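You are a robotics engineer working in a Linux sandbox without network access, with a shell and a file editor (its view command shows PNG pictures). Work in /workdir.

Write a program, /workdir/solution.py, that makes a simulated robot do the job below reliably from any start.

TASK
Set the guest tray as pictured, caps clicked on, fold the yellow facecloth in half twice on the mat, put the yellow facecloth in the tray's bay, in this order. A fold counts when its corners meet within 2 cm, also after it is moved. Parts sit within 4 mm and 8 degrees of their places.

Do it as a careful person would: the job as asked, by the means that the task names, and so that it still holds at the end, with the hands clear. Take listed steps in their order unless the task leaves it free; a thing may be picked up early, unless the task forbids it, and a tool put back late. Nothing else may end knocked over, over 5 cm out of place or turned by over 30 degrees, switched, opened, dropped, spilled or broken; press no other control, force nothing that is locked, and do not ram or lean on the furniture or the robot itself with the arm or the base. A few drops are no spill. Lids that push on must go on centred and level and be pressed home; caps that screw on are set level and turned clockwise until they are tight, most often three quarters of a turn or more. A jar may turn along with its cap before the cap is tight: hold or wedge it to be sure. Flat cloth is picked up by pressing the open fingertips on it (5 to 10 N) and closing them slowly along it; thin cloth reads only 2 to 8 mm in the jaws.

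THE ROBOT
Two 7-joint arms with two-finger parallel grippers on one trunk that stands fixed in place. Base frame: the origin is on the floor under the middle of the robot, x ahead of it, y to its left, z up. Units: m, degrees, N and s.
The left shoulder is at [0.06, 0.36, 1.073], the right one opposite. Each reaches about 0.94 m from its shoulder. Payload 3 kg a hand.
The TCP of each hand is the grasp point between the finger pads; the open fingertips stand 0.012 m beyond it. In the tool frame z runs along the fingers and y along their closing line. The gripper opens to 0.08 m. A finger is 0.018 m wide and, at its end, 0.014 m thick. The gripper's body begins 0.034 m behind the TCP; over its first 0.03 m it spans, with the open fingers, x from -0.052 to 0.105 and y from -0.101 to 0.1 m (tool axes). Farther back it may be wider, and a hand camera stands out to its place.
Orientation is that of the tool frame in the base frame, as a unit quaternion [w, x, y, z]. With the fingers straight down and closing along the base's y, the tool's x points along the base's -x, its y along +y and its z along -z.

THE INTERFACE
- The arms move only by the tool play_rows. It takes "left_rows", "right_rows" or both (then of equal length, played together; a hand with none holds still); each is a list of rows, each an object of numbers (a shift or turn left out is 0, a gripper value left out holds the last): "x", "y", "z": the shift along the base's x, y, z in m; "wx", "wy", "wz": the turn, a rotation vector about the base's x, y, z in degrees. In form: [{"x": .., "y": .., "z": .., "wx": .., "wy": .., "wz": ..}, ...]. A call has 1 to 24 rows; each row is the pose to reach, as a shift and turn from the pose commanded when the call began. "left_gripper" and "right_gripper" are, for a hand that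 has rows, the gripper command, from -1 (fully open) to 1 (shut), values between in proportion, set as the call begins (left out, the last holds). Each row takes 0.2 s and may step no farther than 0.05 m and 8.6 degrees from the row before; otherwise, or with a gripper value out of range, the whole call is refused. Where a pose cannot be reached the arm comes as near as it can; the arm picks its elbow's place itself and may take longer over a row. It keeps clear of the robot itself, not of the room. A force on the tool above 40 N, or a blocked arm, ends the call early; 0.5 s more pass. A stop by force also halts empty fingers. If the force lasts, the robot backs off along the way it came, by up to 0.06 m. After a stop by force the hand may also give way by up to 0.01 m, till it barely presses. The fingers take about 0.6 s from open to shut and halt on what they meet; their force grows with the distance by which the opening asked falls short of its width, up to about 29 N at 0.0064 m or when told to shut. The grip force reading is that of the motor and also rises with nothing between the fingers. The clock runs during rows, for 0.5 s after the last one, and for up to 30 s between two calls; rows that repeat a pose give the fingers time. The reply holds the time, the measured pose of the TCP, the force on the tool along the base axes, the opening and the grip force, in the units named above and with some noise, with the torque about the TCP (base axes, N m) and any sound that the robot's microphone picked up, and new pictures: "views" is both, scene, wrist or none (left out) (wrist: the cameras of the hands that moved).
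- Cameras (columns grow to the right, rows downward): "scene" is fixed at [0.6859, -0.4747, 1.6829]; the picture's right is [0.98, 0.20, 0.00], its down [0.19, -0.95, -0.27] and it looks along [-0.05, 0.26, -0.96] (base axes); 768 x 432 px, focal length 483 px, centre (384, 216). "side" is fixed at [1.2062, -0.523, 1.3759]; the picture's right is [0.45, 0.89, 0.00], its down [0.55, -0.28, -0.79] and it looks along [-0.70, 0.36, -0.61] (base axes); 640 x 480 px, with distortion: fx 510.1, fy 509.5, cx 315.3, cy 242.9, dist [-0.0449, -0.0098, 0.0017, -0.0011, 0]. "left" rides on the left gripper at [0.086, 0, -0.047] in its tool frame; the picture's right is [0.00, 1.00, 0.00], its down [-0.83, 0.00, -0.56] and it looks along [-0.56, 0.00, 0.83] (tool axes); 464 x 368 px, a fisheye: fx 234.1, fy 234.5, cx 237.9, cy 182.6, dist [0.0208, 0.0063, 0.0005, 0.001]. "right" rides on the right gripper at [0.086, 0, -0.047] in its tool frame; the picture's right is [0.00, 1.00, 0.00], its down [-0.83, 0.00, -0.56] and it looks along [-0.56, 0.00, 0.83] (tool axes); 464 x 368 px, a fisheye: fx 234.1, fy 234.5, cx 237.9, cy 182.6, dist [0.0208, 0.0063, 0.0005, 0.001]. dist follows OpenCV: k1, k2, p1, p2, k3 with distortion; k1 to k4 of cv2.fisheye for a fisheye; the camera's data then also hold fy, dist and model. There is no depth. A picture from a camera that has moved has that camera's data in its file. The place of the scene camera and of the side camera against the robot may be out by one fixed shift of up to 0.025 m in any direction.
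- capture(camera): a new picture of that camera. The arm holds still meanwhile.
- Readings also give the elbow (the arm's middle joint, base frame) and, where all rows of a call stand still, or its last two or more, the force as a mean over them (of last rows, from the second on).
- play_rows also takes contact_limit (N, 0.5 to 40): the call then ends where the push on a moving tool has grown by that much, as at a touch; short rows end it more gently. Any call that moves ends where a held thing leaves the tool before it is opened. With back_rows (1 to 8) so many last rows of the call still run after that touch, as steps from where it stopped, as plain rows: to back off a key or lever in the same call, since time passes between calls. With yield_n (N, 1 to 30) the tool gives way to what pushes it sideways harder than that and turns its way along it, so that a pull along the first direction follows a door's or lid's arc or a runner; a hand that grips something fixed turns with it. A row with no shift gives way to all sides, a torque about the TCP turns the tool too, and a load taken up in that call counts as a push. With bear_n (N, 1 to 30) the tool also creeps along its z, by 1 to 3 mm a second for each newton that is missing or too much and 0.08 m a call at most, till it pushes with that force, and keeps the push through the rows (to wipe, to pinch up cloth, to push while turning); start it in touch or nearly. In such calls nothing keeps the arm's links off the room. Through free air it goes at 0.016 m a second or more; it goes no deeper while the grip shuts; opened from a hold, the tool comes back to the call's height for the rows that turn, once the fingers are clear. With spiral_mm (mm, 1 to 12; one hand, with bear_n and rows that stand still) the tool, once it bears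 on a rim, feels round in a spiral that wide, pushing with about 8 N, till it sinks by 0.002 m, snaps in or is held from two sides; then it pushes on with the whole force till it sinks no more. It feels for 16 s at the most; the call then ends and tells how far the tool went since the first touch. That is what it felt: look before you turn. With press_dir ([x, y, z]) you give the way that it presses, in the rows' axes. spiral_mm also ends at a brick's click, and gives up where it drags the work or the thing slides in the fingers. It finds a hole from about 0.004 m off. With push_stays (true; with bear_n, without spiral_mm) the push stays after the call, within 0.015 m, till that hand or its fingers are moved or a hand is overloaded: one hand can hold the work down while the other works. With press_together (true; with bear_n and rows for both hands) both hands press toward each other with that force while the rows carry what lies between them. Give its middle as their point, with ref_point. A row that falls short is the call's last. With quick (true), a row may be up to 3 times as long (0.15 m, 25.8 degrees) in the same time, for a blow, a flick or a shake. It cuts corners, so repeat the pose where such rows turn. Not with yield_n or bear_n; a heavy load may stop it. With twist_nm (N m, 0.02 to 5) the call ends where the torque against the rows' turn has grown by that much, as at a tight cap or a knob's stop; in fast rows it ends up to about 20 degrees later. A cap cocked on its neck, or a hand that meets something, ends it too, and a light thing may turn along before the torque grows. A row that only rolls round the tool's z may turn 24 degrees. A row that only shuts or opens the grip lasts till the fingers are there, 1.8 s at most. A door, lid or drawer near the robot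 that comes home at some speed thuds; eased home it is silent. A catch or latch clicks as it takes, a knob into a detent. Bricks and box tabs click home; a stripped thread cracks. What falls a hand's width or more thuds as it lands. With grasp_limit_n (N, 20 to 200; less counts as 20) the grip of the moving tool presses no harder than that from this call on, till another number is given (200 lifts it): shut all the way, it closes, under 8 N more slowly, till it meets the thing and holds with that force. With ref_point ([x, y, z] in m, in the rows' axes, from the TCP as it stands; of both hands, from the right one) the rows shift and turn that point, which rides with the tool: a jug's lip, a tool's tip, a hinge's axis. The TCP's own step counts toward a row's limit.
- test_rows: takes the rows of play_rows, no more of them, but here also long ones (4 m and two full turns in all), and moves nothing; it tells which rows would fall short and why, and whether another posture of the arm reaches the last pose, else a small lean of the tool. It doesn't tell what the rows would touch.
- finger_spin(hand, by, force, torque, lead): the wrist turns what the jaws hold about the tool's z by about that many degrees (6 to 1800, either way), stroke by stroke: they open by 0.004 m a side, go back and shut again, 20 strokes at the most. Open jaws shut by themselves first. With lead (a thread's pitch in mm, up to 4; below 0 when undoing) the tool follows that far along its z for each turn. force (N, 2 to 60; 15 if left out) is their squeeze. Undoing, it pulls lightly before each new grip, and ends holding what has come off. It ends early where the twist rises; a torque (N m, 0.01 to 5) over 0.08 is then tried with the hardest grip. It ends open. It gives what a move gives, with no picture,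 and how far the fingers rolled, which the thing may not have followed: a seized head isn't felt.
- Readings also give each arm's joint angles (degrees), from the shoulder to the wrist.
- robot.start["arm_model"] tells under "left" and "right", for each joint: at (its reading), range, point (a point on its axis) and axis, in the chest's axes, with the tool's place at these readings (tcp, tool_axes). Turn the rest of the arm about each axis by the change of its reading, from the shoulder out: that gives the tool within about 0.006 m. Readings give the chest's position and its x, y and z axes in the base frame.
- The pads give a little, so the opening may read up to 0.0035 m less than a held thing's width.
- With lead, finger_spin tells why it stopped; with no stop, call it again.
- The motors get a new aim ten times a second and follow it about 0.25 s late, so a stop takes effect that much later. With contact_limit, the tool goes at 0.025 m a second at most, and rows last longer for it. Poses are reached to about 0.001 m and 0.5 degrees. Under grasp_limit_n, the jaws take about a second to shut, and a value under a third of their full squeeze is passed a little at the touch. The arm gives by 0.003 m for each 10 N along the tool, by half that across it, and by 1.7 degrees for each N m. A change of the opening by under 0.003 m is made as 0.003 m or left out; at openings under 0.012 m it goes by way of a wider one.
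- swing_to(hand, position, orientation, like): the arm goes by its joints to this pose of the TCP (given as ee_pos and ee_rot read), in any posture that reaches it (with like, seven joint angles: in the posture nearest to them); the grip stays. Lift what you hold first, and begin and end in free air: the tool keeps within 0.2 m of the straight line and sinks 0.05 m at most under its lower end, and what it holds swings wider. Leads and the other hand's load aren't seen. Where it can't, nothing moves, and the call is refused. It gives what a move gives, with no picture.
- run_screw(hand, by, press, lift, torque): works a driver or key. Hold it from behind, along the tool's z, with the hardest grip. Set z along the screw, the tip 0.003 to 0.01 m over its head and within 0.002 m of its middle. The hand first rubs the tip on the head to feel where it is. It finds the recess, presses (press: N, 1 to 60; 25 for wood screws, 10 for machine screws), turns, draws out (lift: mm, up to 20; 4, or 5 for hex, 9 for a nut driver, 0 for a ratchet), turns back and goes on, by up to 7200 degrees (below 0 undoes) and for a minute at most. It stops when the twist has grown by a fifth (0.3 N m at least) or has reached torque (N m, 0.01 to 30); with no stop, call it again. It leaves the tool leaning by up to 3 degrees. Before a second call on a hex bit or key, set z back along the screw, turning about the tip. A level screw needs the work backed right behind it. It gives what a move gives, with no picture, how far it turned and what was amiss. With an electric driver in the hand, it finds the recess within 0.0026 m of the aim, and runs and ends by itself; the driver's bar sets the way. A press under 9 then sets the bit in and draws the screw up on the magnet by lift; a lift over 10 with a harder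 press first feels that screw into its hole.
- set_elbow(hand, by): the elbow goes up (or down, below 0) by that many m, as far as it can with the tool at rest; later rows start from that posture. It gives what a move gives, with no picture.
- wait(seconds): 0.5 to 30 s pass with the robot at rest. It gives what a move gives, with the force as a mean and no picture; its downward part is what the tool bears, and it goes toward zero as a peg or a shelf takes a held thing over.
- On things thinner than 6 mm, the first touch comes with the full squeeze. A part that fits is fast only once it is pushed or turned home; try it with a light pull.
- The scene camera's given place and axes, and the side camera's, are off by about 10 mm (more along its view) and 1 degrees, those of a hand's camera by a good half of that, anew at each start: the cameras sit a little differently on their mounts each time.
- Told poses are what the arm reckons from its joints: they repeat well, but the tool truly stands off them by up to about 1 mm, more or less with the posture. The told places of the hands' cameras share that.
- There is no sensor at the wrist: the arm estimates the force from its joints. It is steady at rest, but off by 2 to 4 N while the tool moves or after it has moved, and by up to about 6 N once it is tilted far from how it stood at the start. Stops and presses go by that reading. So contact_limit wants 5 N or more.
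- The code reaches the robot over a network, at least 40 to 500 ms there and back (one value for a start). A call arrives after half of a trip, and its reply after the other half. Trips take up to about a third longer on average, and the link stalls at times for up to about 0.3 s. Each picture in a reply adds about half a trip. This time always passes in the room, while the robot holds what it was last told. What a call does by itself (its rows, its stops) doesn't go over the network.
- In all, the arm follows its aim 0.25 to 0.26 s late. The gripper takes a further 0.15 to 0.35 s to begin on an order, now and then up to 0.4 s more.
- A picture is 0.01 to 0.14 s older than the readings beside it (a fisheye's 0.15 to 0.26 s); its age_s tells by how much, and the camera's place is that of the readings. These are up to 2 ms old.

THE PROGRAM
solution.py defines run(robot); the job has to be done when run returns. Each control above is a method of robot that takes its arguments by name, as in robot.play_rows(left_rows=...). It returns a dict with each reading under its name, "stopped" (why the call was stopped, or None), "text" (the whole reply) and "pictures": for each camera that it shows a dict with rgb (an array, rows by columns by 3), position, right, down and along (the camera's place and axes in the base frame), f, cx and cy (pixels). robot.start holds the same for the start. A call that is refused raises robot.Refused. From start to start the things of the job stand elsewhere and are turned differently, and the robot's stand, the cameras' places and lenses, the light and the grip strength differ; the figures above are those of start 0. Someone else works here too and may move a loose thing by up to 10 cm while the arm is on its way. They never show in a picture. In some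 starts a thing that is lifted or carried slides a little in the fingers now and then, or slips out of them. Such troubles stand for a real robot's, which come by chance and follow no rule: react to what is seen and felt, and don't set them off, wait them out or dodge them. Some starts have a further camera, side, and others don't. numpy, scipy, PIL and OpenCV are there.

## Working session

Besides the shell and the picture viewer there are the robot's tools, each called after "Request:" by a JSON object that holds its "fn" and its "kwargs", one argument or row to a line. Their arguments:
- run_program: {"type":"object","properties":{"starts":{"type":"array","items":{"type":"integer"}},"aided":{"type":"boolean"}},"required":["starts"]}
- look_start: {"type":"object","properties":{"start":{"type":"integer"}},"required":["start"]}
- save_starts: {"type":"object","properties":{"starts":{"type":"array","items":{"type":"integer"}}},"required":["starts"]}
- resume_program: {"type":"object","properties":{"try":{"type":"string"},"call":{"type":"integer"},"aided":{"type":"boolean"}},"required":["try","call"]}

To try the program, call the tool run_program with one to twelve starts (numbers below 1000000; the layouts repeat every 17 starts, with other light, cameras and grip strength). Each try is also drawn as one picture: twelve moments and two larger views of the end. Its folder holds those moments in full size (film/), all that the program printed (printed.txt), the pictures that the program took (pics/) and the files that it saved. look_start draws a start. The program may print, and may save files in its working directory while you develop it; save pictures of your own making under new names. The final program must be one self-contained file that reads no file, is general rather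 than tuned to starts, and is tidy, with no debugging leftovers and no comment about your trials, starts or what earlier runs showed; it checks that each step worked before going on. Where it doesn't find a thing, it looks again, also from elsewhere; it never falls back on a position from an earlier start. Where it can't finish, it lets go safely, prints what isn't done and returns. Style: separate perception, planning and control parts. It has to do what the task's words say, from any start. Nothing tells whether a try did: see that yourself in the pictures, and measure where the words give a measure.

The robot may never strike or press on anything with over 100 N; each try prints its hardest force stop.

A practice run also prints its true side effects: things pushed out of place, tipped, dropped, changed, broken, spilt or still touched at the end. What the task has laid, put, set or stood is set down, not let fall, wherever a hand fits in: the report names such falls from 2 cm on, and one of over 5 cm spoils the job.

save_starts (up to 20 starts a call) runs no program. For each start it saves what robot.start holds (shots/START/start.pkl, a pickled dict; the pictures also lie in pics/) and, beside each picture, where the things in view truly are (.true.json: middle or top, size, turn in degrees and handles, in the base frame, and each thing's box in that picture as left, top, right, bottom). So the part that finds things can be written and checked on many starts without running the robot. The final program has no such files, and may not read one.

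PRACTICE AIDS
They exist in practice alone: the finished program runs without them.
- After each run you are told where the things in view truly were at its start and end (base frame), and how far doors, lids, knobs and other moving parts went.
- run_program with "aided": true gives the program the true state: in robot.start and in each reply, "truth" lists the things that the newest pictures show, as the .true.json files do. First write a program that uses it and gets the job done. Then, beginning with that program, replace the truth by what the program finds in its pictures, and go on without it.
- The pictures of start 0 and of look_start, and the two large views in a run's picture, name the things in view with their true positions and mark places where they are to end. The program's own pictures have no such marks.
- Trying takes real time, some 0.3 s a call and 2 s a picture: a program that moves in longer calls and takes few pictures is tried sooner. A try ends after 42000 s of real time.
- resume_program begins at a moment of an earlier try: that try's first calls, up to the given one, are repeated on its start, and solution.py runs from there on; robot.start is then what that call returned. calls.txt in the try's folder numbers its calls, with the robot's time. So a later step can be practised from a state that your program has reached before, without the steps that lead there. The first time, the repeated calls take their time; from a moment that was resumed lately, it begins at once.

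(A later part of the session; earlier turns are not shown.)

View /workdir/v/scenes0.png

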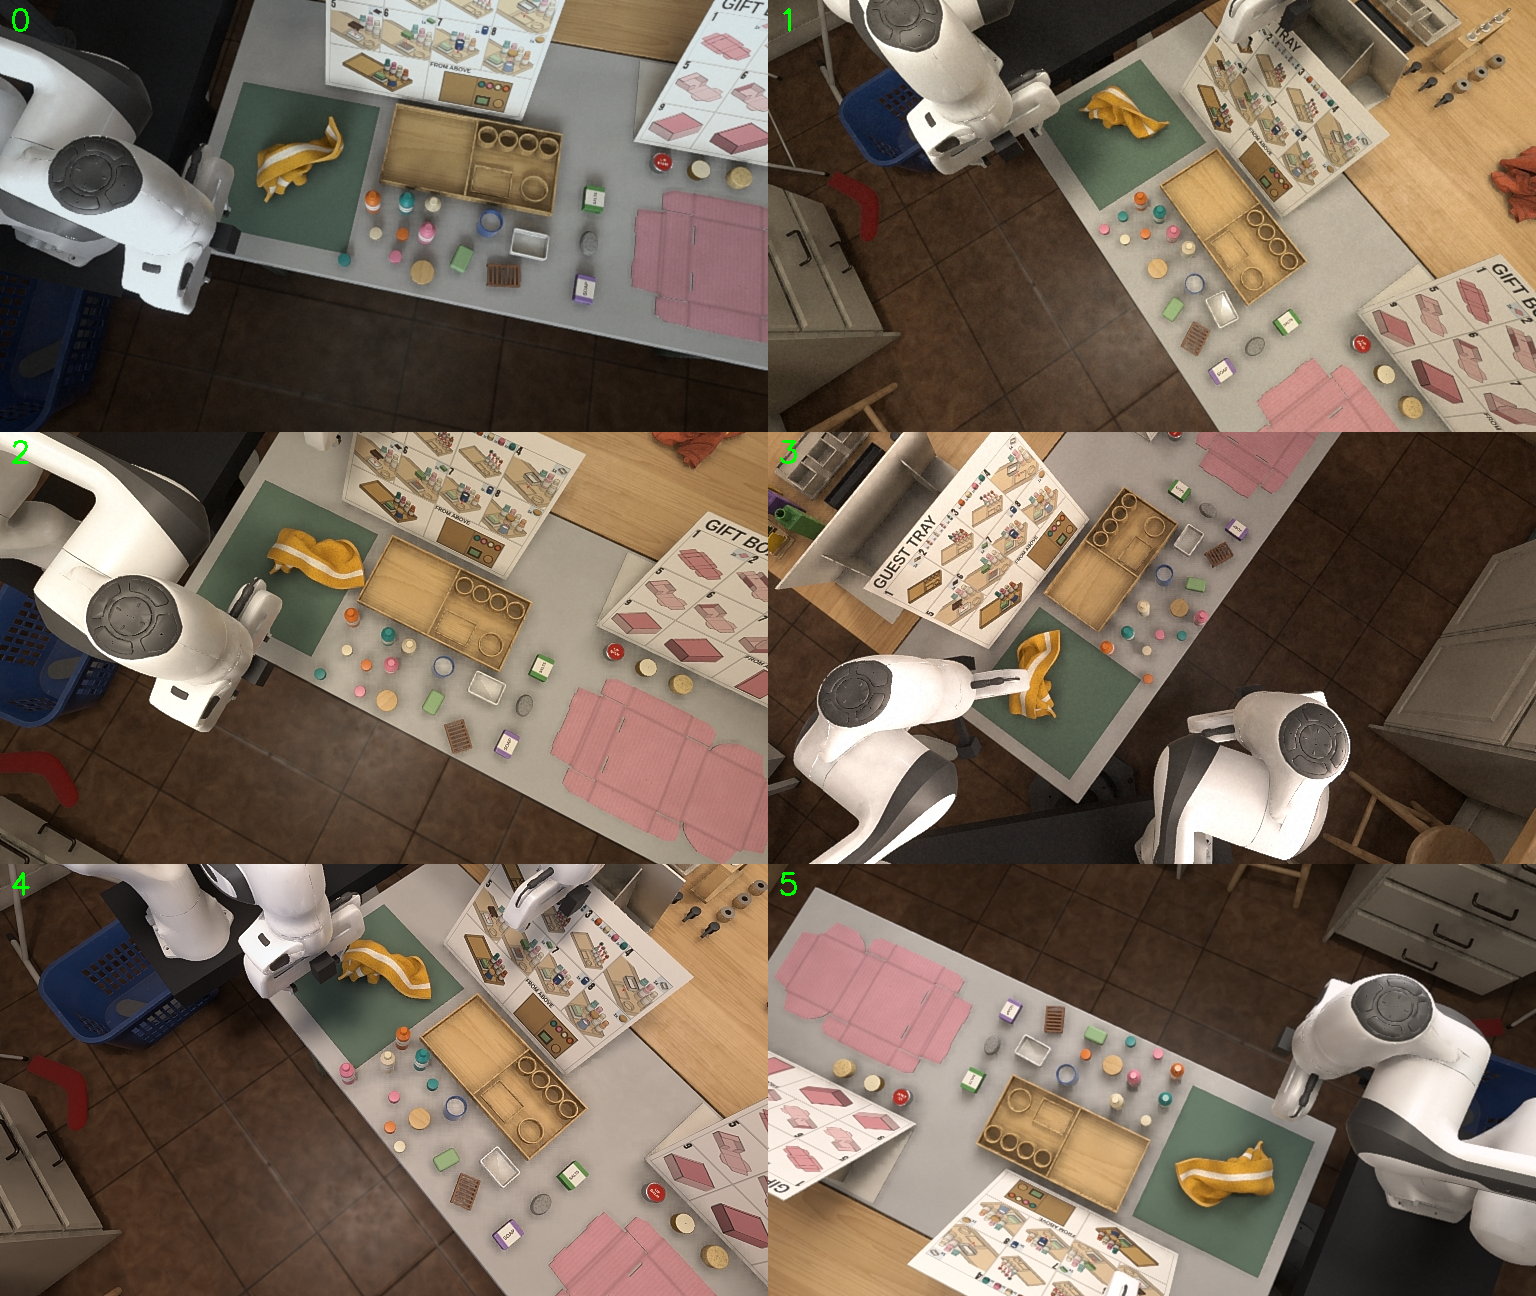

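View /workdir/v/scenes1.png

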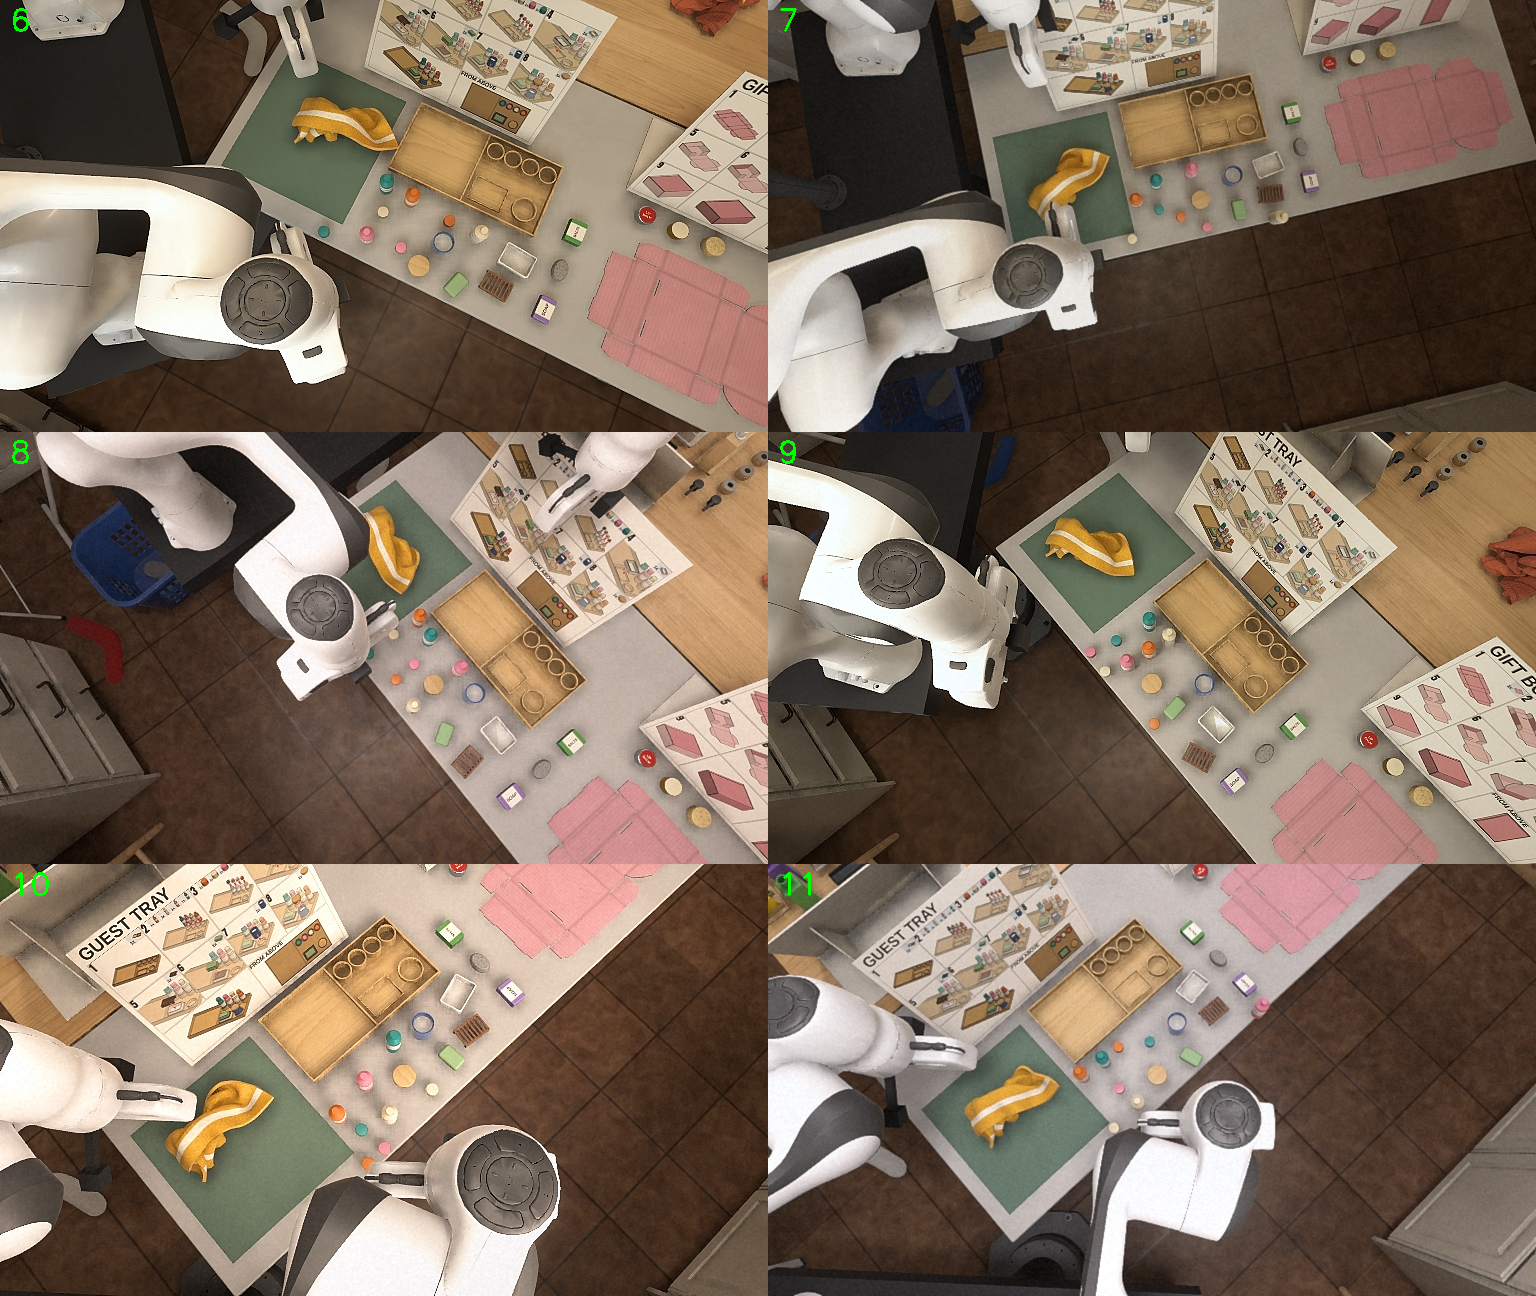

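View /workdir/v/scenes2.png

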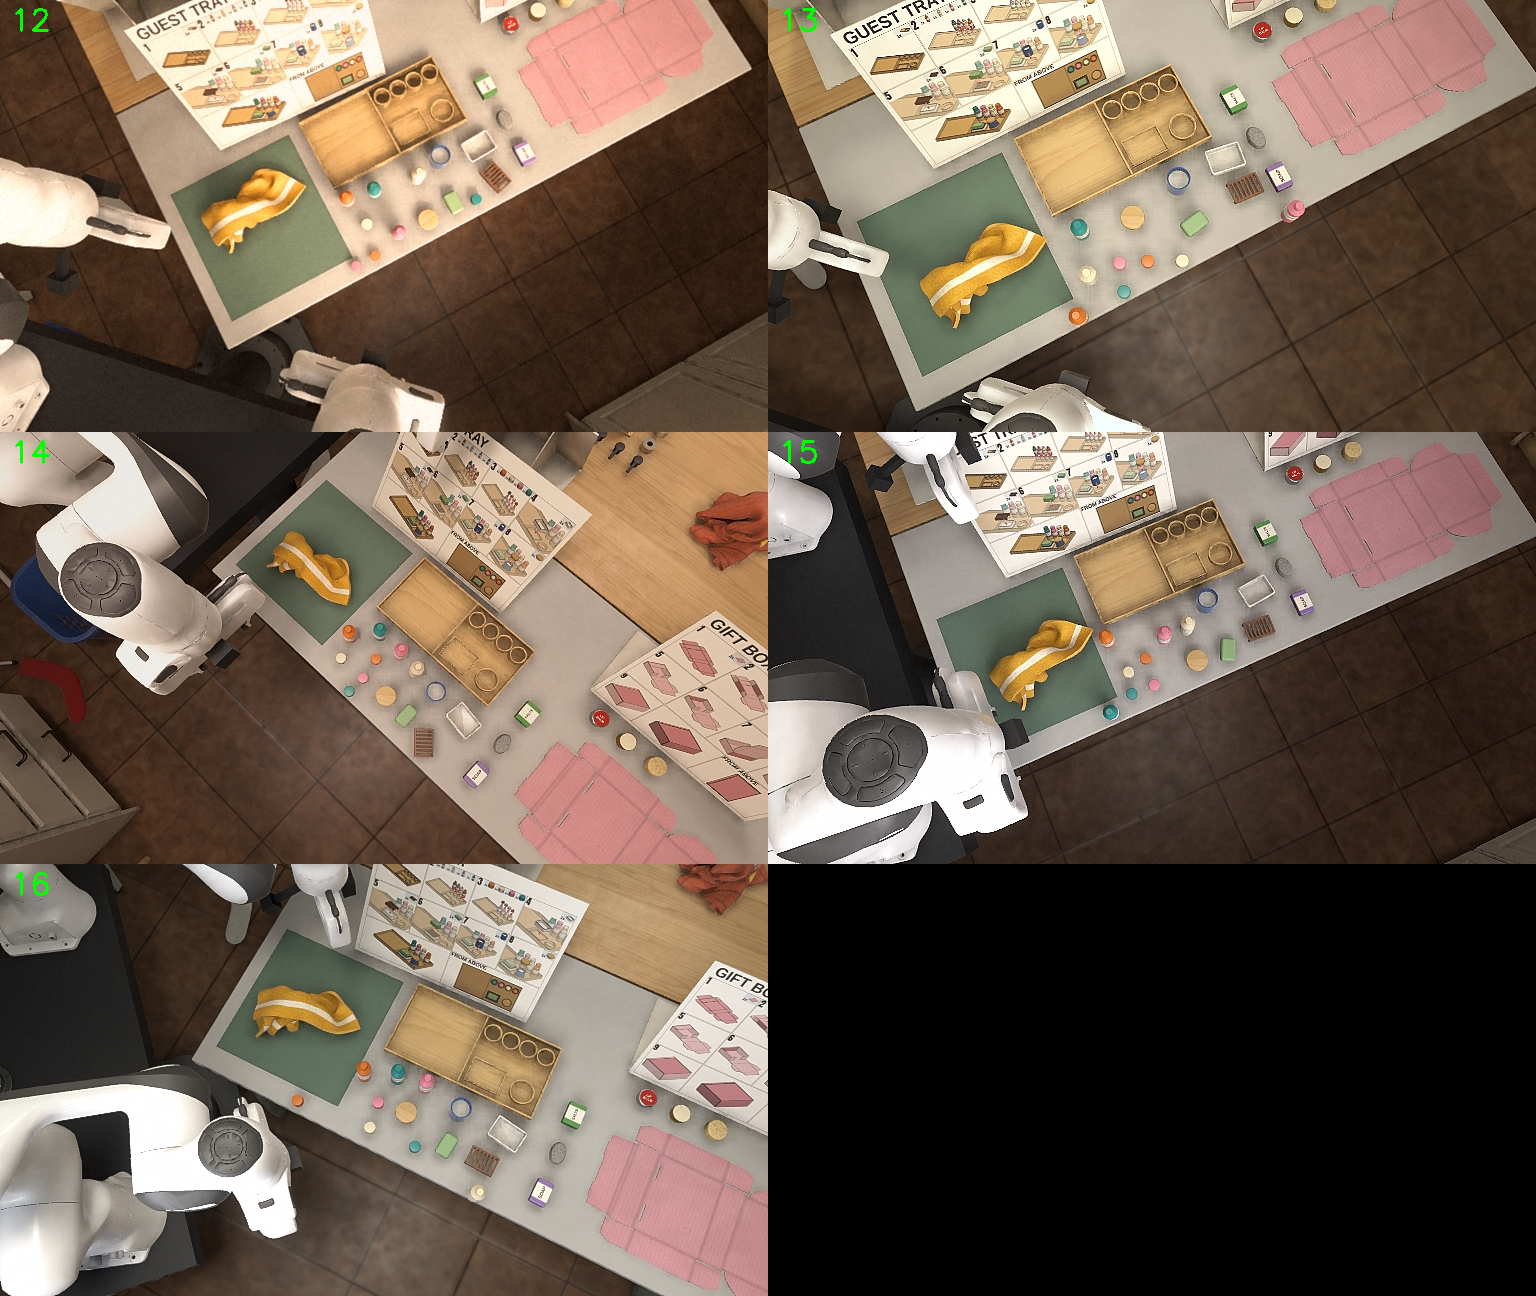

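View /workdir/v/a.png

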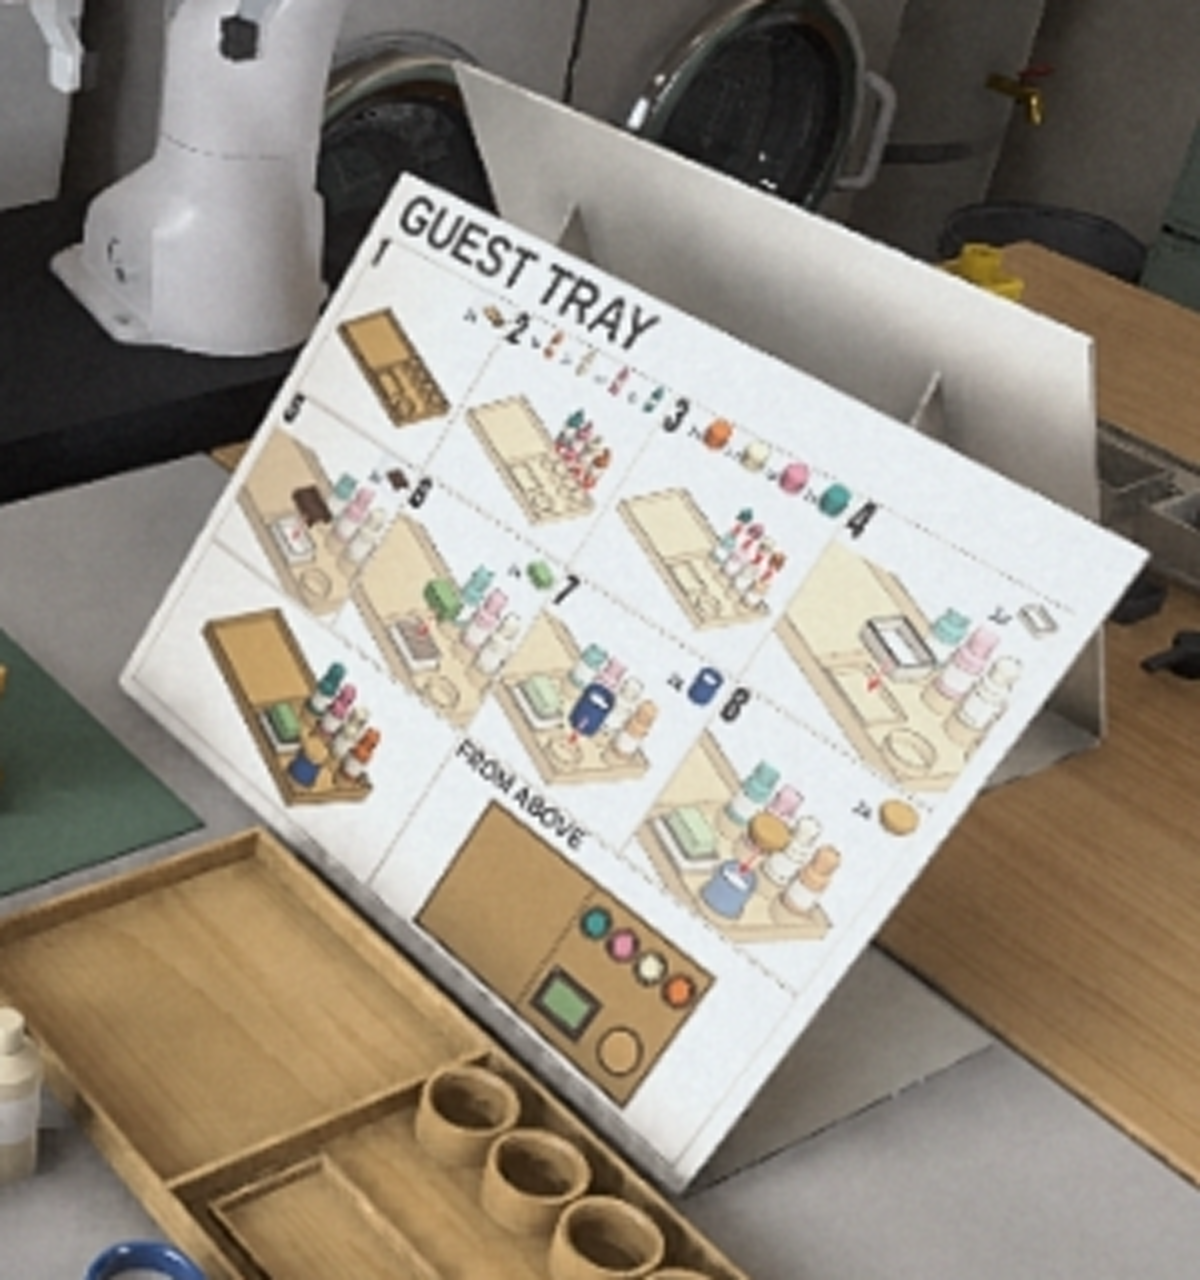

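```bash
cd /workdir; cat > tr.py <<'E'
import pickle,json,numpy as np
def truth(i):
    d={}
    for c in ['scene','side','left','right']:
        try: t=json.load(open(f'shots/{i}/pics/000_{c}.true.json'))['things']
        except: continue
        cnt={}
        for x in t:
            n=x['name']
            if n=='bottle cap': n='cap%s'%(x['centre'][:2],)
            d.setdefault(n,x)
    return d
if __name__=='__main__':
  for i in range(17):
    d=truth(i)
    b=d["tray's bay"]; m=d['mat']
    a=np.radians(b['yaw']); R=np.array([[np.cos(a),np.sin(a)],[-np.sin(a),np.cos(a)]])
    f=lambda p: np.round(R@(np.array(p[:2])-b['top'][:2])*1000).astype(int).tolist()
    print(i,'bay',b['top'],b['yaw'],b['size'],'mat',m['top'],f(m['top']),m['yaw'],m['size'])
    print('   ',' '.join(f"{n.split()[0][:7] if not n.startswith('cap') else 'cap'}{'-'+n.split()[1][0] if n.startswith('soap') else ''}{f(x['centre'])}" for n,x in d.items() if 'centre' in x).replace(', ',','))
    c=d['yellow facecloth']
    print('    own',[f(p)+[round(p[2]*1000-743)] for p in c['own_corners']],c['lies_open'], 'yaws',[d[k]['yaw'] for k in ['soap dish','soap rest','guest soap']],[d[k]['yaw'] for k in d if 'bottle' in k])
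E
python3 tr.py
```

```text
0 bay [0.685, -0.084, 0.748] 0.0 [0.16, 0.16] mat [0.415, -0.164, 0.743] [-270, -80] 0.0 [0.296, 0.316]
    soap-d[223,-151] soap-r[183,-220] guest[100,-204] cotton[139,-130] pot[31,-246] shampoo[-24,-125] lotion[24,-174] shower[25,-124] bath[-88,-135] cap[-120,-253] cap[-25,-227] cap[-71,-190] cap[-20,-181] yellow[-254,-80]
    own [[-299, -171, 10], [-249, -105, 3], [-201, 5, 69], [-314, -148, 23]] 0.22 yaws [-1.0, 9.0, 75.0] [4.0, 7.0, 11.0, -13.0]
1 bay [0.685, -0.034, 0.748] 0.0 [0.16, 0.16] mat [0.415, -0.114, 0.743] [-270, -80] 0.0 [0.296, 0.316]
    soap-d[231,-138] soap-r[249,-222] guest[170,-227] cotton[152,-158] pot[75,-204] shampoo[-23,-131] lotion[32,-133] shower[81,-126] bath[-75,-149] cap[-74,-202] cap[-73,-255] cap[-24,-229] cap[-9,-182] yellow[-301,-60]
    own [[-375, -139, 9], [-305, -93, 3], [-211, 26, 21], [-375, -97, 24]] 0.23 yaws [-9.0, -64.0, 109.0] [179.0, 4.0, -1.0, -10.0]
2 bay [0.685, -0.084, 0.748] 0.0 [0.16, 0.16] mat [0.415, -0.164, 0.743] [-270, -80] 0.0 [0.296, 0.316]
    soap-d[248,-128] soap-r[238,-247] guest[161,-207] cotton[145,-133] pot[71,-249] shampoo[13,-128] lotion[46,-181] shower[61,-130] bath[-75,-127] cap[-83,-264] cap[11,-258] cap[-55,-192] cap[-3,-202] yellow[-228,-42]
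    own [[-291, -117, 10], [-228, -60, 3], [-86, -50, 23], [-309, -89, 18]] 0.31 yaws [1.0, 133.0, 87.0] [-1.0, 115.0, -3.0, 8.0]
3 bay [0.708, -0.26, 0.748] -45.0 [0.16, 0.16] mat [0.46, -0.126, 0.743] [-270, -81] -45.0 [0.296, 0.316]
    soap-d[240,-131] soap-r[257,-216] guest[156,-213] cotton[125,-135] pot[82,-214] shampoo[-47,-148] lotion[88,-272] shower[27,-144] bath[-104,-129] cap[30,-259] cap[-2,-213] cap[-52,-209] cap[-107,-253] yellow[-277,-30]
    own [[-317, -123, 9], [-272, -53, 3], [-139, -1, 14], [-342, -88, 23]] 0.29 yaws [-44.0, -69.0, -111.0] [-26.0, 15.0, 12.0, 112.0]
4 bay [0.685, -0.034, 0.748] 0.0 [0.16, 0.16] mat [0.415, -0.114, 0.743] [-270, -80] 0.0 [0.296, 0.316]
    soap-d[230,-140] soap-r[223,-225] guest[152,-214] cotton[83,-134] pot[52,-203] shampoo[-40,-122] lotion[-113,-264] shower[-81,-182] bath[-103,-122] cap[13,-132] cap[-17,-215] cap[72,-272] cap[28,-262] yellow[-281,-45]
    own [[-316, -138, 9], [-273, -69, 3], [-144, -6, 17], [-343, -108, 22]] 0.29 yaws [0.0, 119.0, 80.0] [2.0, 113.0, -120.0, -2.0]
5 bay [0.685, -0.084, 0.748] 0.0 [0.16, 0.16] mat [0.415, -0.164, 0.743] [-270, -80] 0.0 [0.296, 0.316]
    soap-d[243,-153] soap-r[235,-241] guest[131,-247] cotton[143,-136] pot[64,-201] shampoo[-78,-178] lotion[4,-192] shower[16,-129] bath[-75,-246] cap[51,-269] cap[-18,-269] cap[-59,-120] cap[131,-197] yellow[-284,-94]
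    own [[-311, -189, 9], [-277, -115, 3], [-158, -63, 40], [-339, -162, 15]] 0.28 yaws [-3.0, 112.0, -179.0] [10.0, -13.0, -26.0, -73.0]
6 bay [0.708, -0.26, 0.748] -45.0 [0.16, 0.16] mat [0.46, -0.126, 0.743] [-270, -81] -45.0 [0.296, 0.316]
    soap-d[245,-146] soap-r[228,-214] guest[152,-250] cotton[88,-186] pot[64,-248] shampoo[-71,-125] lotion[-59,-242] shower[148,-136] bath[-10,-127] cap[-146,-272] cap[14,-231] cap[-53,-179] cap[83,-133] yellow[-234,-46]
    own [[-297, -124, 10], [-235, -67, 3], [-84, -37, 24], [-313, -97, 27]] 0.3 yaws [-50.0, -50.0, -153.0] [-43.0, 110.0, 113.0, -127.0]
7 bay [0.685, -0.034, 0.748] 0.0 [0.16, 0.16] mat [0.415, -0.114, 0.743] [-270, -80] 0.0 [0.296, 0.316]
    soap-d[242,-152] soap-r[233,-222] guest[146,-244] cotton[145,-160] pot[57,-198] shampoo[-40,-132] lotion[49,-125] shower[228,-284] bath[-98,-166] cap[-48,-199] cap[57,-267] cap[-129,-254] cap[1,-229] yellow[-269,-93]
    own [[-294, -190, 11], [-261, -114, 3], [-138, -45, 31], [-322, -167, 14]] 0.3 yaws [8.0, -8.0, 89.0] [20.0, 1.0, 134.0, -5.0]
8 bay [0.685, 0.016, 0.748] 0.0 [0.16, 0.16] mat [0.415, -0.064, 0.743] [-270, -80] 0.0 [0.296, 0.316]
    soap-d[222,-150] soap-r[223,-240] guest[146,-241] cotton[119,-136] pot[47,-189] shampoo[-40,-129] lotion[57,-124] shower[56,-258] bath[-90,-119] cap[-102,-259] cap[-17,-194] cap[-101,-186] cap[-15,-248] yellow[-299,-57]
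    own [[-385, -108, 9], [-307, -77, 3], [-164, -111, 21], [-390, -76, 16]] 0.31 yaws [-1.0, -84.0, 119.0] [8.0, 13.0, -7.0, 1.0]
9 bay [0.778, -0.19, 0.748] -45.0 [0.16, 0.16] mat [0.531, -0.056, 0.743] [-269, -80] -45.0 [0.296, 0.316]
    soap-d[221,-163] soap-r[250,-240] guest[135,-209] cotton[138,-128] pot[60,-213] shampoo[-49,-127] lotion[-8,-226] shower[6,-118] bath[1,-171] cap[-70,-210] cap[-88,-273] cap[-30,-276] cap[132,-267] yellow[-308,-117]
    own [[-346, -207, 12], [-301, -139, 3], [-168, -76, 15], [-368, -188, 16]] 0.32 yaws [-41.0, -25.0, 52.0] [-59.0, -114.0, -42.0, -54.0]
10 bay [0.708, -0.26, 0.748] -45.0 [0.16, 0.16] mat [0.46, -0.126, 0.743] [-270, -81] -45.0 [0.296, 0.316]
    soap-d[252,-144] soap-r[219,-218] guest[150,-232] cotton[147,-147] pot[53,-196] shampoo[81,-134] lotion[-13,-155] shower[-23,-235] bath[-95,-168] cap[-80,-218] cap[-71,-274] cap[76,-252] cap[-115,-274] yellow[-295,-23]
    own [[-365, -91, 10], [-301, -45, 3], [-163, -57, 23], [-371, -57, 12]] 0.27 yaws [-28.0, -51.0, 49.0] [-172.0, 161.0, 56.0, -43.0]
11 bay [0.778, -0.19, 0.748] -45.0 [0.16, 0.16] mat [0.531, -0.056, 0.743] [-269, -80] -45.0 [0.296, 0.316]
    soap-d[239,-136] soap-r[238,-211] guest[122,-256] cotton[147,-178] pot[34,-233] shampoo[-33,-127] lotion[312,-284] shower[-42,-254] bath[-92,-119] cap[76,-163] cap[-51,-197] cap[-120,-255] cap[13,-123] yellow[-267,-49]
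    own [[-354, -100, 10], [-273, -71, 3], [-148, -107, 36], [-354, -63, 14]] 0.27 yaws [-37.0, -47.0, 61.0] [-45.0, 15.0, -176.0, -49.0]
12 bay [0.778, -0.19, 0.748] -45.0 [0.16, 0.16] mat [0.531, -0.056, 0.743] [-269, -80] -45.0 [0.296, 0.316]
    soap-d[250,-151] soap-r[251,-231] guest[138,-237] cotton[156,-132] pot[69,-244] shampoo[-8,-132] lotion[-5,-240] shower[92,-148] bath[-69,-122] cap[187,-255] cap[-122,-260] cap[-57,-189] cap[-74,-260] yellow[-284,-35]
    own [[-354, -105, 10], [-286, -57, 3], [-139, -47, 6], [-364, -80, 23]] 0.31 yaws [-42.0, 59.0, 44.0] [-71.0, -52.0, -112.0, -51.0]
13 bay [0.778, -0.19, 0.748] -45.0 [0.16, 0.16] mat [0.531, -0.056, 0.743] [-269, -80] -45.0 [0.296, 0.316]
    soap-d[259,-134] soap-r[267,-203] guest[146,-219] cotton[155,-135] pot[47,-156] shampoo[-51,-136] lotion[315,-287] shower[-74,-218] bath[-123,-276] cap[-31,-273] cap[-15,-221] cap[91,-272] cap[34,-243] yellow[-263,-116]
    own [[-330, -190, 14], [-265, -139, 3], [-114, -120, 14], [-341, -161, 22]] 0.3 yaws [-54.0, -49.0, 145.0] [-51.0, 112.0, -10.0, -167.0]
14 bay [0.685, -0.034, 0.748] 0.0 [0.16, 0.16] mat [0.415, -0.114, 0.743] [-270, -80] 0.0 [0.296, 0.316]
    soap-d[237,-145] soap-r[205,-243] guest[136,-225] cotton[148,-144] pot[72,-225] shampoo[-36,-127] lotion[30,-130] shower[84,-136] bath[-84,-178] cap[3,-274] cap[5,-230] cap[-64,-231] cap[-3,-177] yellow[-284,-118]
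    own [[-353, -192, 14], [-286, -142, 3], [-141, -131, 16], [-362, -159, 18]] 0.29 yaws [-9.0, -49.0, 91.0] [-6.0, 2.0, 2.0, 106.0]
15 bay [0.685, -0.084, 0.748] 0.0 [0.16, 0.16] mat [0.415, -0.164, 0.743] [-270, -80] 0.0 [0.296, 0.316]
    soap-d[252,-150] soap-r[222,-227] guest[139,-243] cotton[139,-129] pot[67,-237] shampoo[-143,-267] lotion[23,-163] shower[76,-163] bath[-91,-121] cap[-89,-247] cap[-39,-249] cap[-78,-201] cap[-32,-189] yellow[-257,-103]
    own [[-312, -186, 13], [-254, -128, 3], [-111, -84, 11], [-326, -162, 26]] 0.3 yaws [6.0, -4.0, 63.0] [-165.0, 25.0, 3.0, -2.0]
16 bay [0.778, -0.19, 0.748] -45.0 [0.16, 0.16] mat [0.531, -0.056, 0.743] [-269, -80] -45.0 [0.296, 0.316]
    soap-d[225,-136] soap-r[202,-209] guest[122,-213] cotton[115,-135] pot[17,-188] shampoo[-33,-127] lotion[28,-119] shower[216,-278] bath[-100,-153] cap[65,-245] cap[-46,-196] cap[-37,-251] cap[-201,-267] yellow[-298,-94]
    own [[-348, -184, 12], [-294, -119, 3], [-152, -69, 25], [-366, -155, 23]] 0.3 yaws [-54.0, -47.0, 39.0] [-45.0, -48.0, 77.0, -58.0]
```

```bash
cd /workdir; cat > cam.py <<'E'
import numpy as np, cv2
def project(p,P):
    P=np.asarray(P,float); d=P-p['position']
    x=d@p['right'];y=d@p['down'];z=d@p['along']
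    fy=p.get('fy',p['f'])
    if p.get('model')=='fisheye':
        r=np.hypot(x,y); t=np.arctan2(r,z); k=p['dist']
        td=t*(1+k[0]*t**2+k[1]*t**4+k[2]*t**6+k[3]*t**8); s=td/np.maximum(r,1e-9)
        u,v=x*s,y*s
    else:
        u,v=x/z,y/z
        if p.get('dist') is not None:
            k1,k2,p1,p2,k3=p['dist']; r2=u*u+v*v; s=1+k1*r2+k2*r2**2+k3*r2**3
            u,v=u*s+2*p1*u*v+p2*(r2+2*u*u), v*s+p1*(r2+2*v*v)+2*p2*u*v
    return np.stack([p['cx']+p['f']*u,p['cy']+fy*v],-1)
def ortho(p,o,yaw,xr,yr,z,res=0.0005):
    a=np.radians(yaw); xs=np.arange(xr[0],xr[1],res); ys=np.arange(yr[1],yr[0],-res)
    X,Y=np.meshgrid(xs,ys)
    P=np.stack([o[0]+np.cos(a)*X-np.sin(a)*Y,o[1]+np.sin(a)*X+np.cos(a)*Y,X*0+z],-1)
    uv=project(p,P).astype(np.float32)
    return cv2.remap(p['rgb'],uv[...,0],uv[...,1],cv2.INTER_CUBIC)
def grid(im,xr,yr,res,step=0.05):
    im=im.copy()
    for x in np.arange(np.ceil(xr[0]/step)*step,xr[1],step):
        u=int((x-xr[0])/res); cv2.line(im,(u,0),(u,im.shape[0]),(255,0,0) ,1); cv2.putText(im,'%d'%round(x*1000),(u+2,12),0,.4,(0,0,255),1)
    for y in np.arange(np.ceil(yr[0]/step)*step,yr[1],step):
        u=int((yr[1]-y)/res); cv2.line(im,(0,u),(im.shape[1],u),(255,0,0),1); cv2.putText(im,'%d'%round(y*1000),(2,u-2),0,.4,(0,0,255),1)
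    return im
E
python3 -c "
from cam import *; from tr import *
ims=[]
for i in [13,0]:
    s=pickle.load(open(f'shots/{i}/start.pkl','rb')); b=truth(i)[\"tray's bay\"]
    xr=(-.48,.40);yr=(-.33,.18)
    ims.append(grid(ortho(s['pictures']['scene'],b['top'],b['yaw'],xr,yr,0.748,.0007),xr,yr,.0007))
cv2.imwrite('v/a.png',np.vstack(ims)[:,:,::-1])
"
```

```text
(no output)
```

View /workdir/v/a.png

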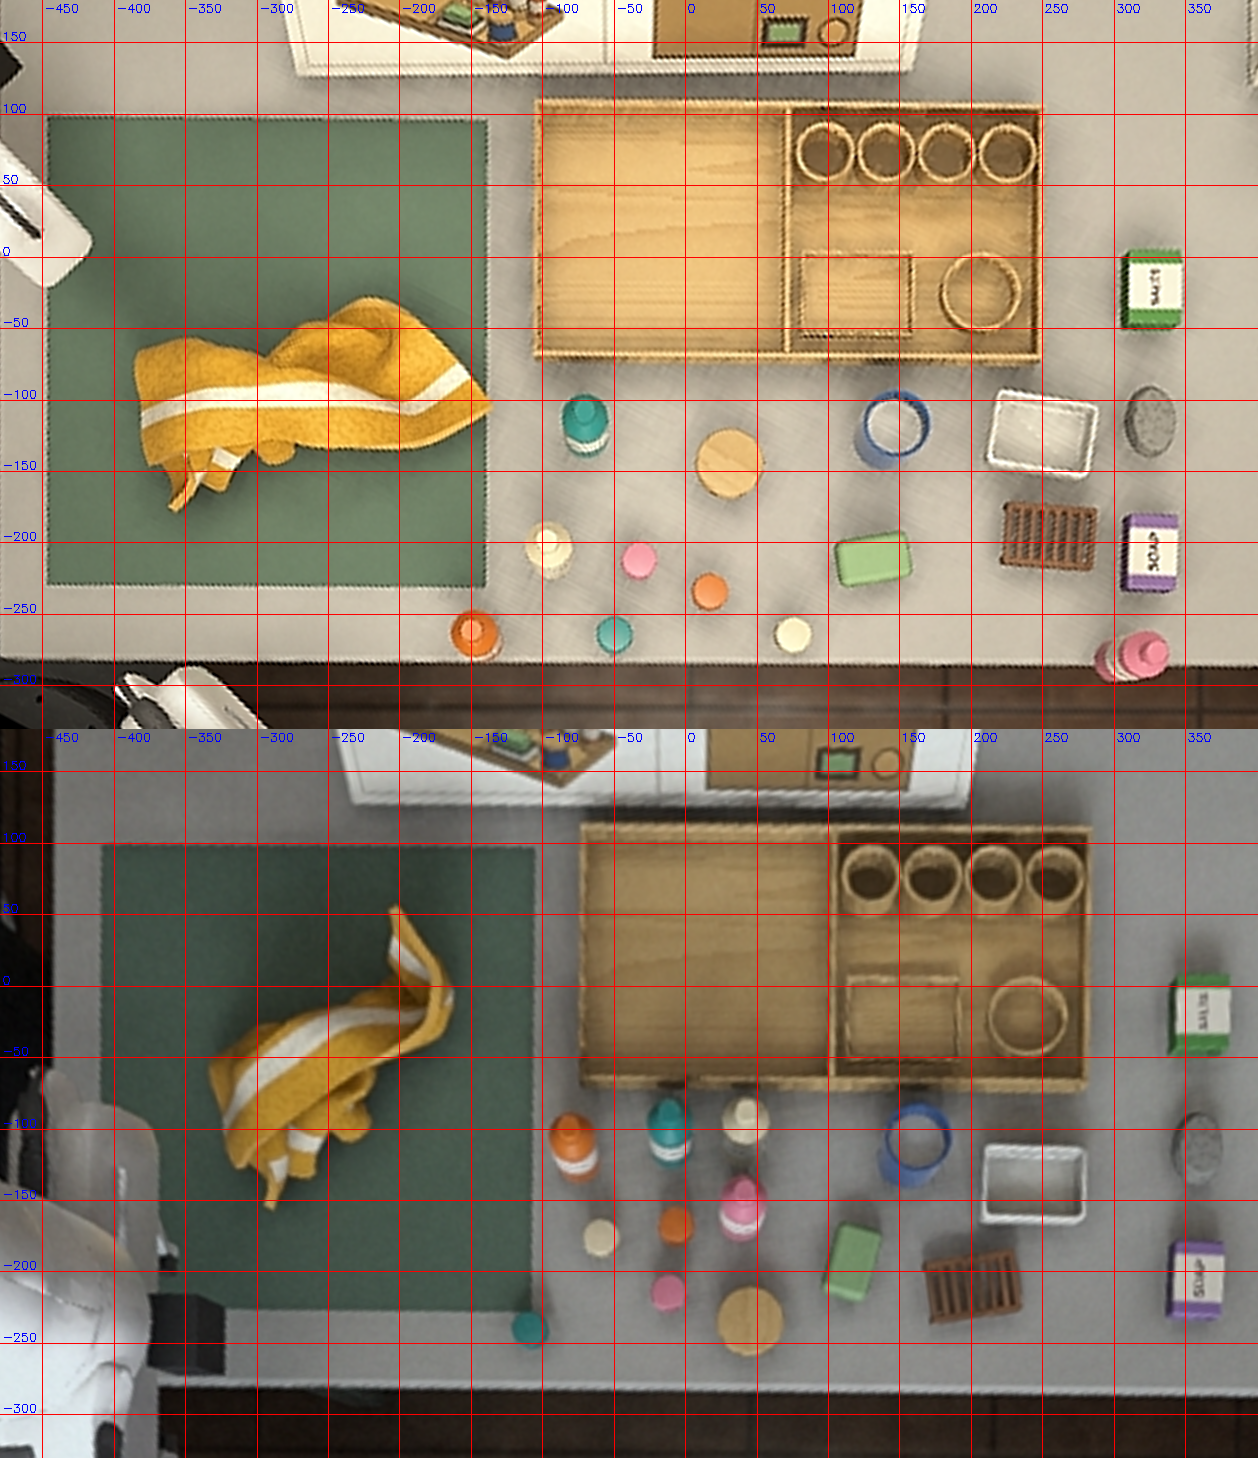

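```bash
cd /workdir; cat > xlib.py <<'E'
import numpy as np, pickle, time
from scipy.spatial.transform import Rotation as Rot
def q2R(q): return Rot.from_quat([q[1],q[2],q[3],q[0]]).as_matrix()
def R2q(R):
    q=Rot.from_matrix(R).as_quat(); return [float(q[3]),float(q[0]),float(q[1]),float(q[2])]
DOWN=np.diag([-1.,1,-1])
def Rz(d): return Rot.from_euler('z',d,degrees=True).as_matrix()
def tool(yaw=0,tilt=0,tdir=None):
    """yaw: about z; tilt: fingers lean toward azimuth tdir"""
    if tdir is None: tdir=yaw
    ax=np.array([np.sin(np.radians(tdir)),-np.cos(np.radians(tdir)),0])
    return Rot.from_rotvec(ax*np.radians(tilt)).as_matrix()@Rz(yaw)@DOWN
def gval(w): return float(np.clip(1-2*w/0.08,-1,1))
class X:
    def __init__(s,robot):
        s.r=robot; s.last=robot.start; s.cmd={}; s.n=0
        for h in ('left','right'): s.sync(h)
        s.truth={}
        s.note(robot.start)
    def note(s,r):
        s.last=r
        t=r.get('truth')
        if t:
            for x in (t['things'] if isinstance(t,dict) else t): s.truth[x['name']]=x
    def pose(s,h): return np.array(s.last[h+'_ee_pos']),q2R(s.last[h+'_ee_rot'])
    def sync(s,h): s.cmd[h]=s.pose(h)
    def rows(s,h,p,R,n):
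        p0,R0=s.cmd[h]; rv=Rot.from_matrix(R@R0.T).as_rotvec(degrees=True); d=p-p0
        return [dict(zip(['x','y','z','wx','wy','wz'],map(float,np.r_[d,rv]*(i+1)/n))) for i in range(n)]
    def go(s,goals,step=0.04,astep=7,grip={},hold=0,**kw):
        goals={h:(np.array(s.cmd[h][0] if p is None else p,float),s.cmd[h][1] if R is None else R) for h,(p,R) in goals.items()}
        while True:
            n=1
            for h,(p,R) in goals.items():
                n=max(n,int(np.ceil(np.linalg.norm(p-s.cmd[h][0])/step)),int(np.ceil(Rot.from_matrix(R@s.cmd[h][1].T).magnitude()*57.3/astep)))
            a=dict(kw); m=min(n,24-hold); ends={}
            for h,(p,R) in goals.items():
                rows=s.rows(h,p,R,n)[:m]
                e=rows[-1]; ends[h]=(s.cmd[h][0]+[e['x'],e['y'],e['z']],Rot.from_rotvec([e['wx'],e['wy'],e['wz']],degrees=True).as_matrix()@s.cmd[h][1])
                a[h+'_rows']=rows+([rows[-1]]*hold if m==n else [])
                if h in grip: a[h+'_gripper']=gval(grip[h])
            if m<n: a.pop('views',None)
            r=s.r.play_rows(**a); s.note(r)
            for h in goals:
                s.cmd[h]=ends[h]
                if r['stopped'] or 'bear_n' in kw or 'yield_n' in kw or np.linalg.norm(s.pose(h)[0]-ends[h][0])>0.008: s.sync(h)
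            if r['stopped'] or m==n: return r
    def move(s,h,p=None,R=None,w=None,**kw):
        return s.go({h:(p,R)},grip={} if w is None else {h:w},**kw)
    def rel(s,h,d,**kw): return s.move(h,s.cmd[h][0]+d,**kw)
    def show(s,h,tag=''):
        r=s.last; print(tag,'t',r['clock'],h,r[h+'_ee_pos'],'F',r[h+'_force'],'w',r[h+'_gripper_width'],'gf',r[h+'_finger_force'],'q',r[h+'_joint angles'],'STOP' if r['stopped'] else '',r['stopped'] or '')
    def cap(s,c,name=None):
        r=s.r.capture(camera=c)
        if 'left_ee_pos' in r: s.note(r)
        if name: pickle.dump(r,open(name+'.pkl','wb'))
        return r
E
cat > solution.py <<'E'
import sys,os; sys.path.insert(0,'/workdir')
from xlib import *
def run(robot):
    print(os.getcwd(), [a for a in dir(robot) if not a.startswith('_')])
    x=X(robot); h='right'
    print(type(robot.start['truth']), list(x.truth))
    b=np.array(x.truth["tray's bay"]['top'])
    t0=time.time()
    x.move(h,b+[0.0,-0.15,0.25],tool(0)); x.show(h); print(x.last['text']); print(time.time()-t0)
    r=x.cap(h,'a'); print(r.keys(), r['text'],time.time()-t0)
    x.move(h,b+[0.12,-0.1,0.2],tool(45,25,20)); x.show(h); x.cap(h,'b')
    x.move(h,b+[0.1,-0.1,0.2],tool(90,25,20)); x.show(h); x.cap(h,'c')
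    for tilt in (0,20,40,55):
        p=b+[0.24,0.055,0.08]; R=tool(20,tilt)
        print(tilt,robot.test_rows(right_rows=x.rows(h,p,R,20))['text'])
    x.move(h,b+[-0.0,0,0.15],tool(90)); x.show(h); x.cap(h,'d')
    x.move(h,b+[-0.087,0,0.1],tool(90),w=0.04); x.show(h); x.cap(h,'e')
    x.move(h,b+[-0.087,0,0.016],contact_limit=8); x.show(h)
    x.move(h,w=0,hold=4); x.show(h)
    x.rel(h,[-0.015,0,0],step=0.003,contact_limit=15); x.show(h); x.cap('scene'); print(x.truth["tray's bay"]); print(x.last['text'])
    x.move(h,w=0.04,hold=4); x.rel(h,[0,0,0.15]); x.cap('scene'); print(x.truth["tray's bay"]);print(time.time()-t0)
E
```

```text
(no output)
```

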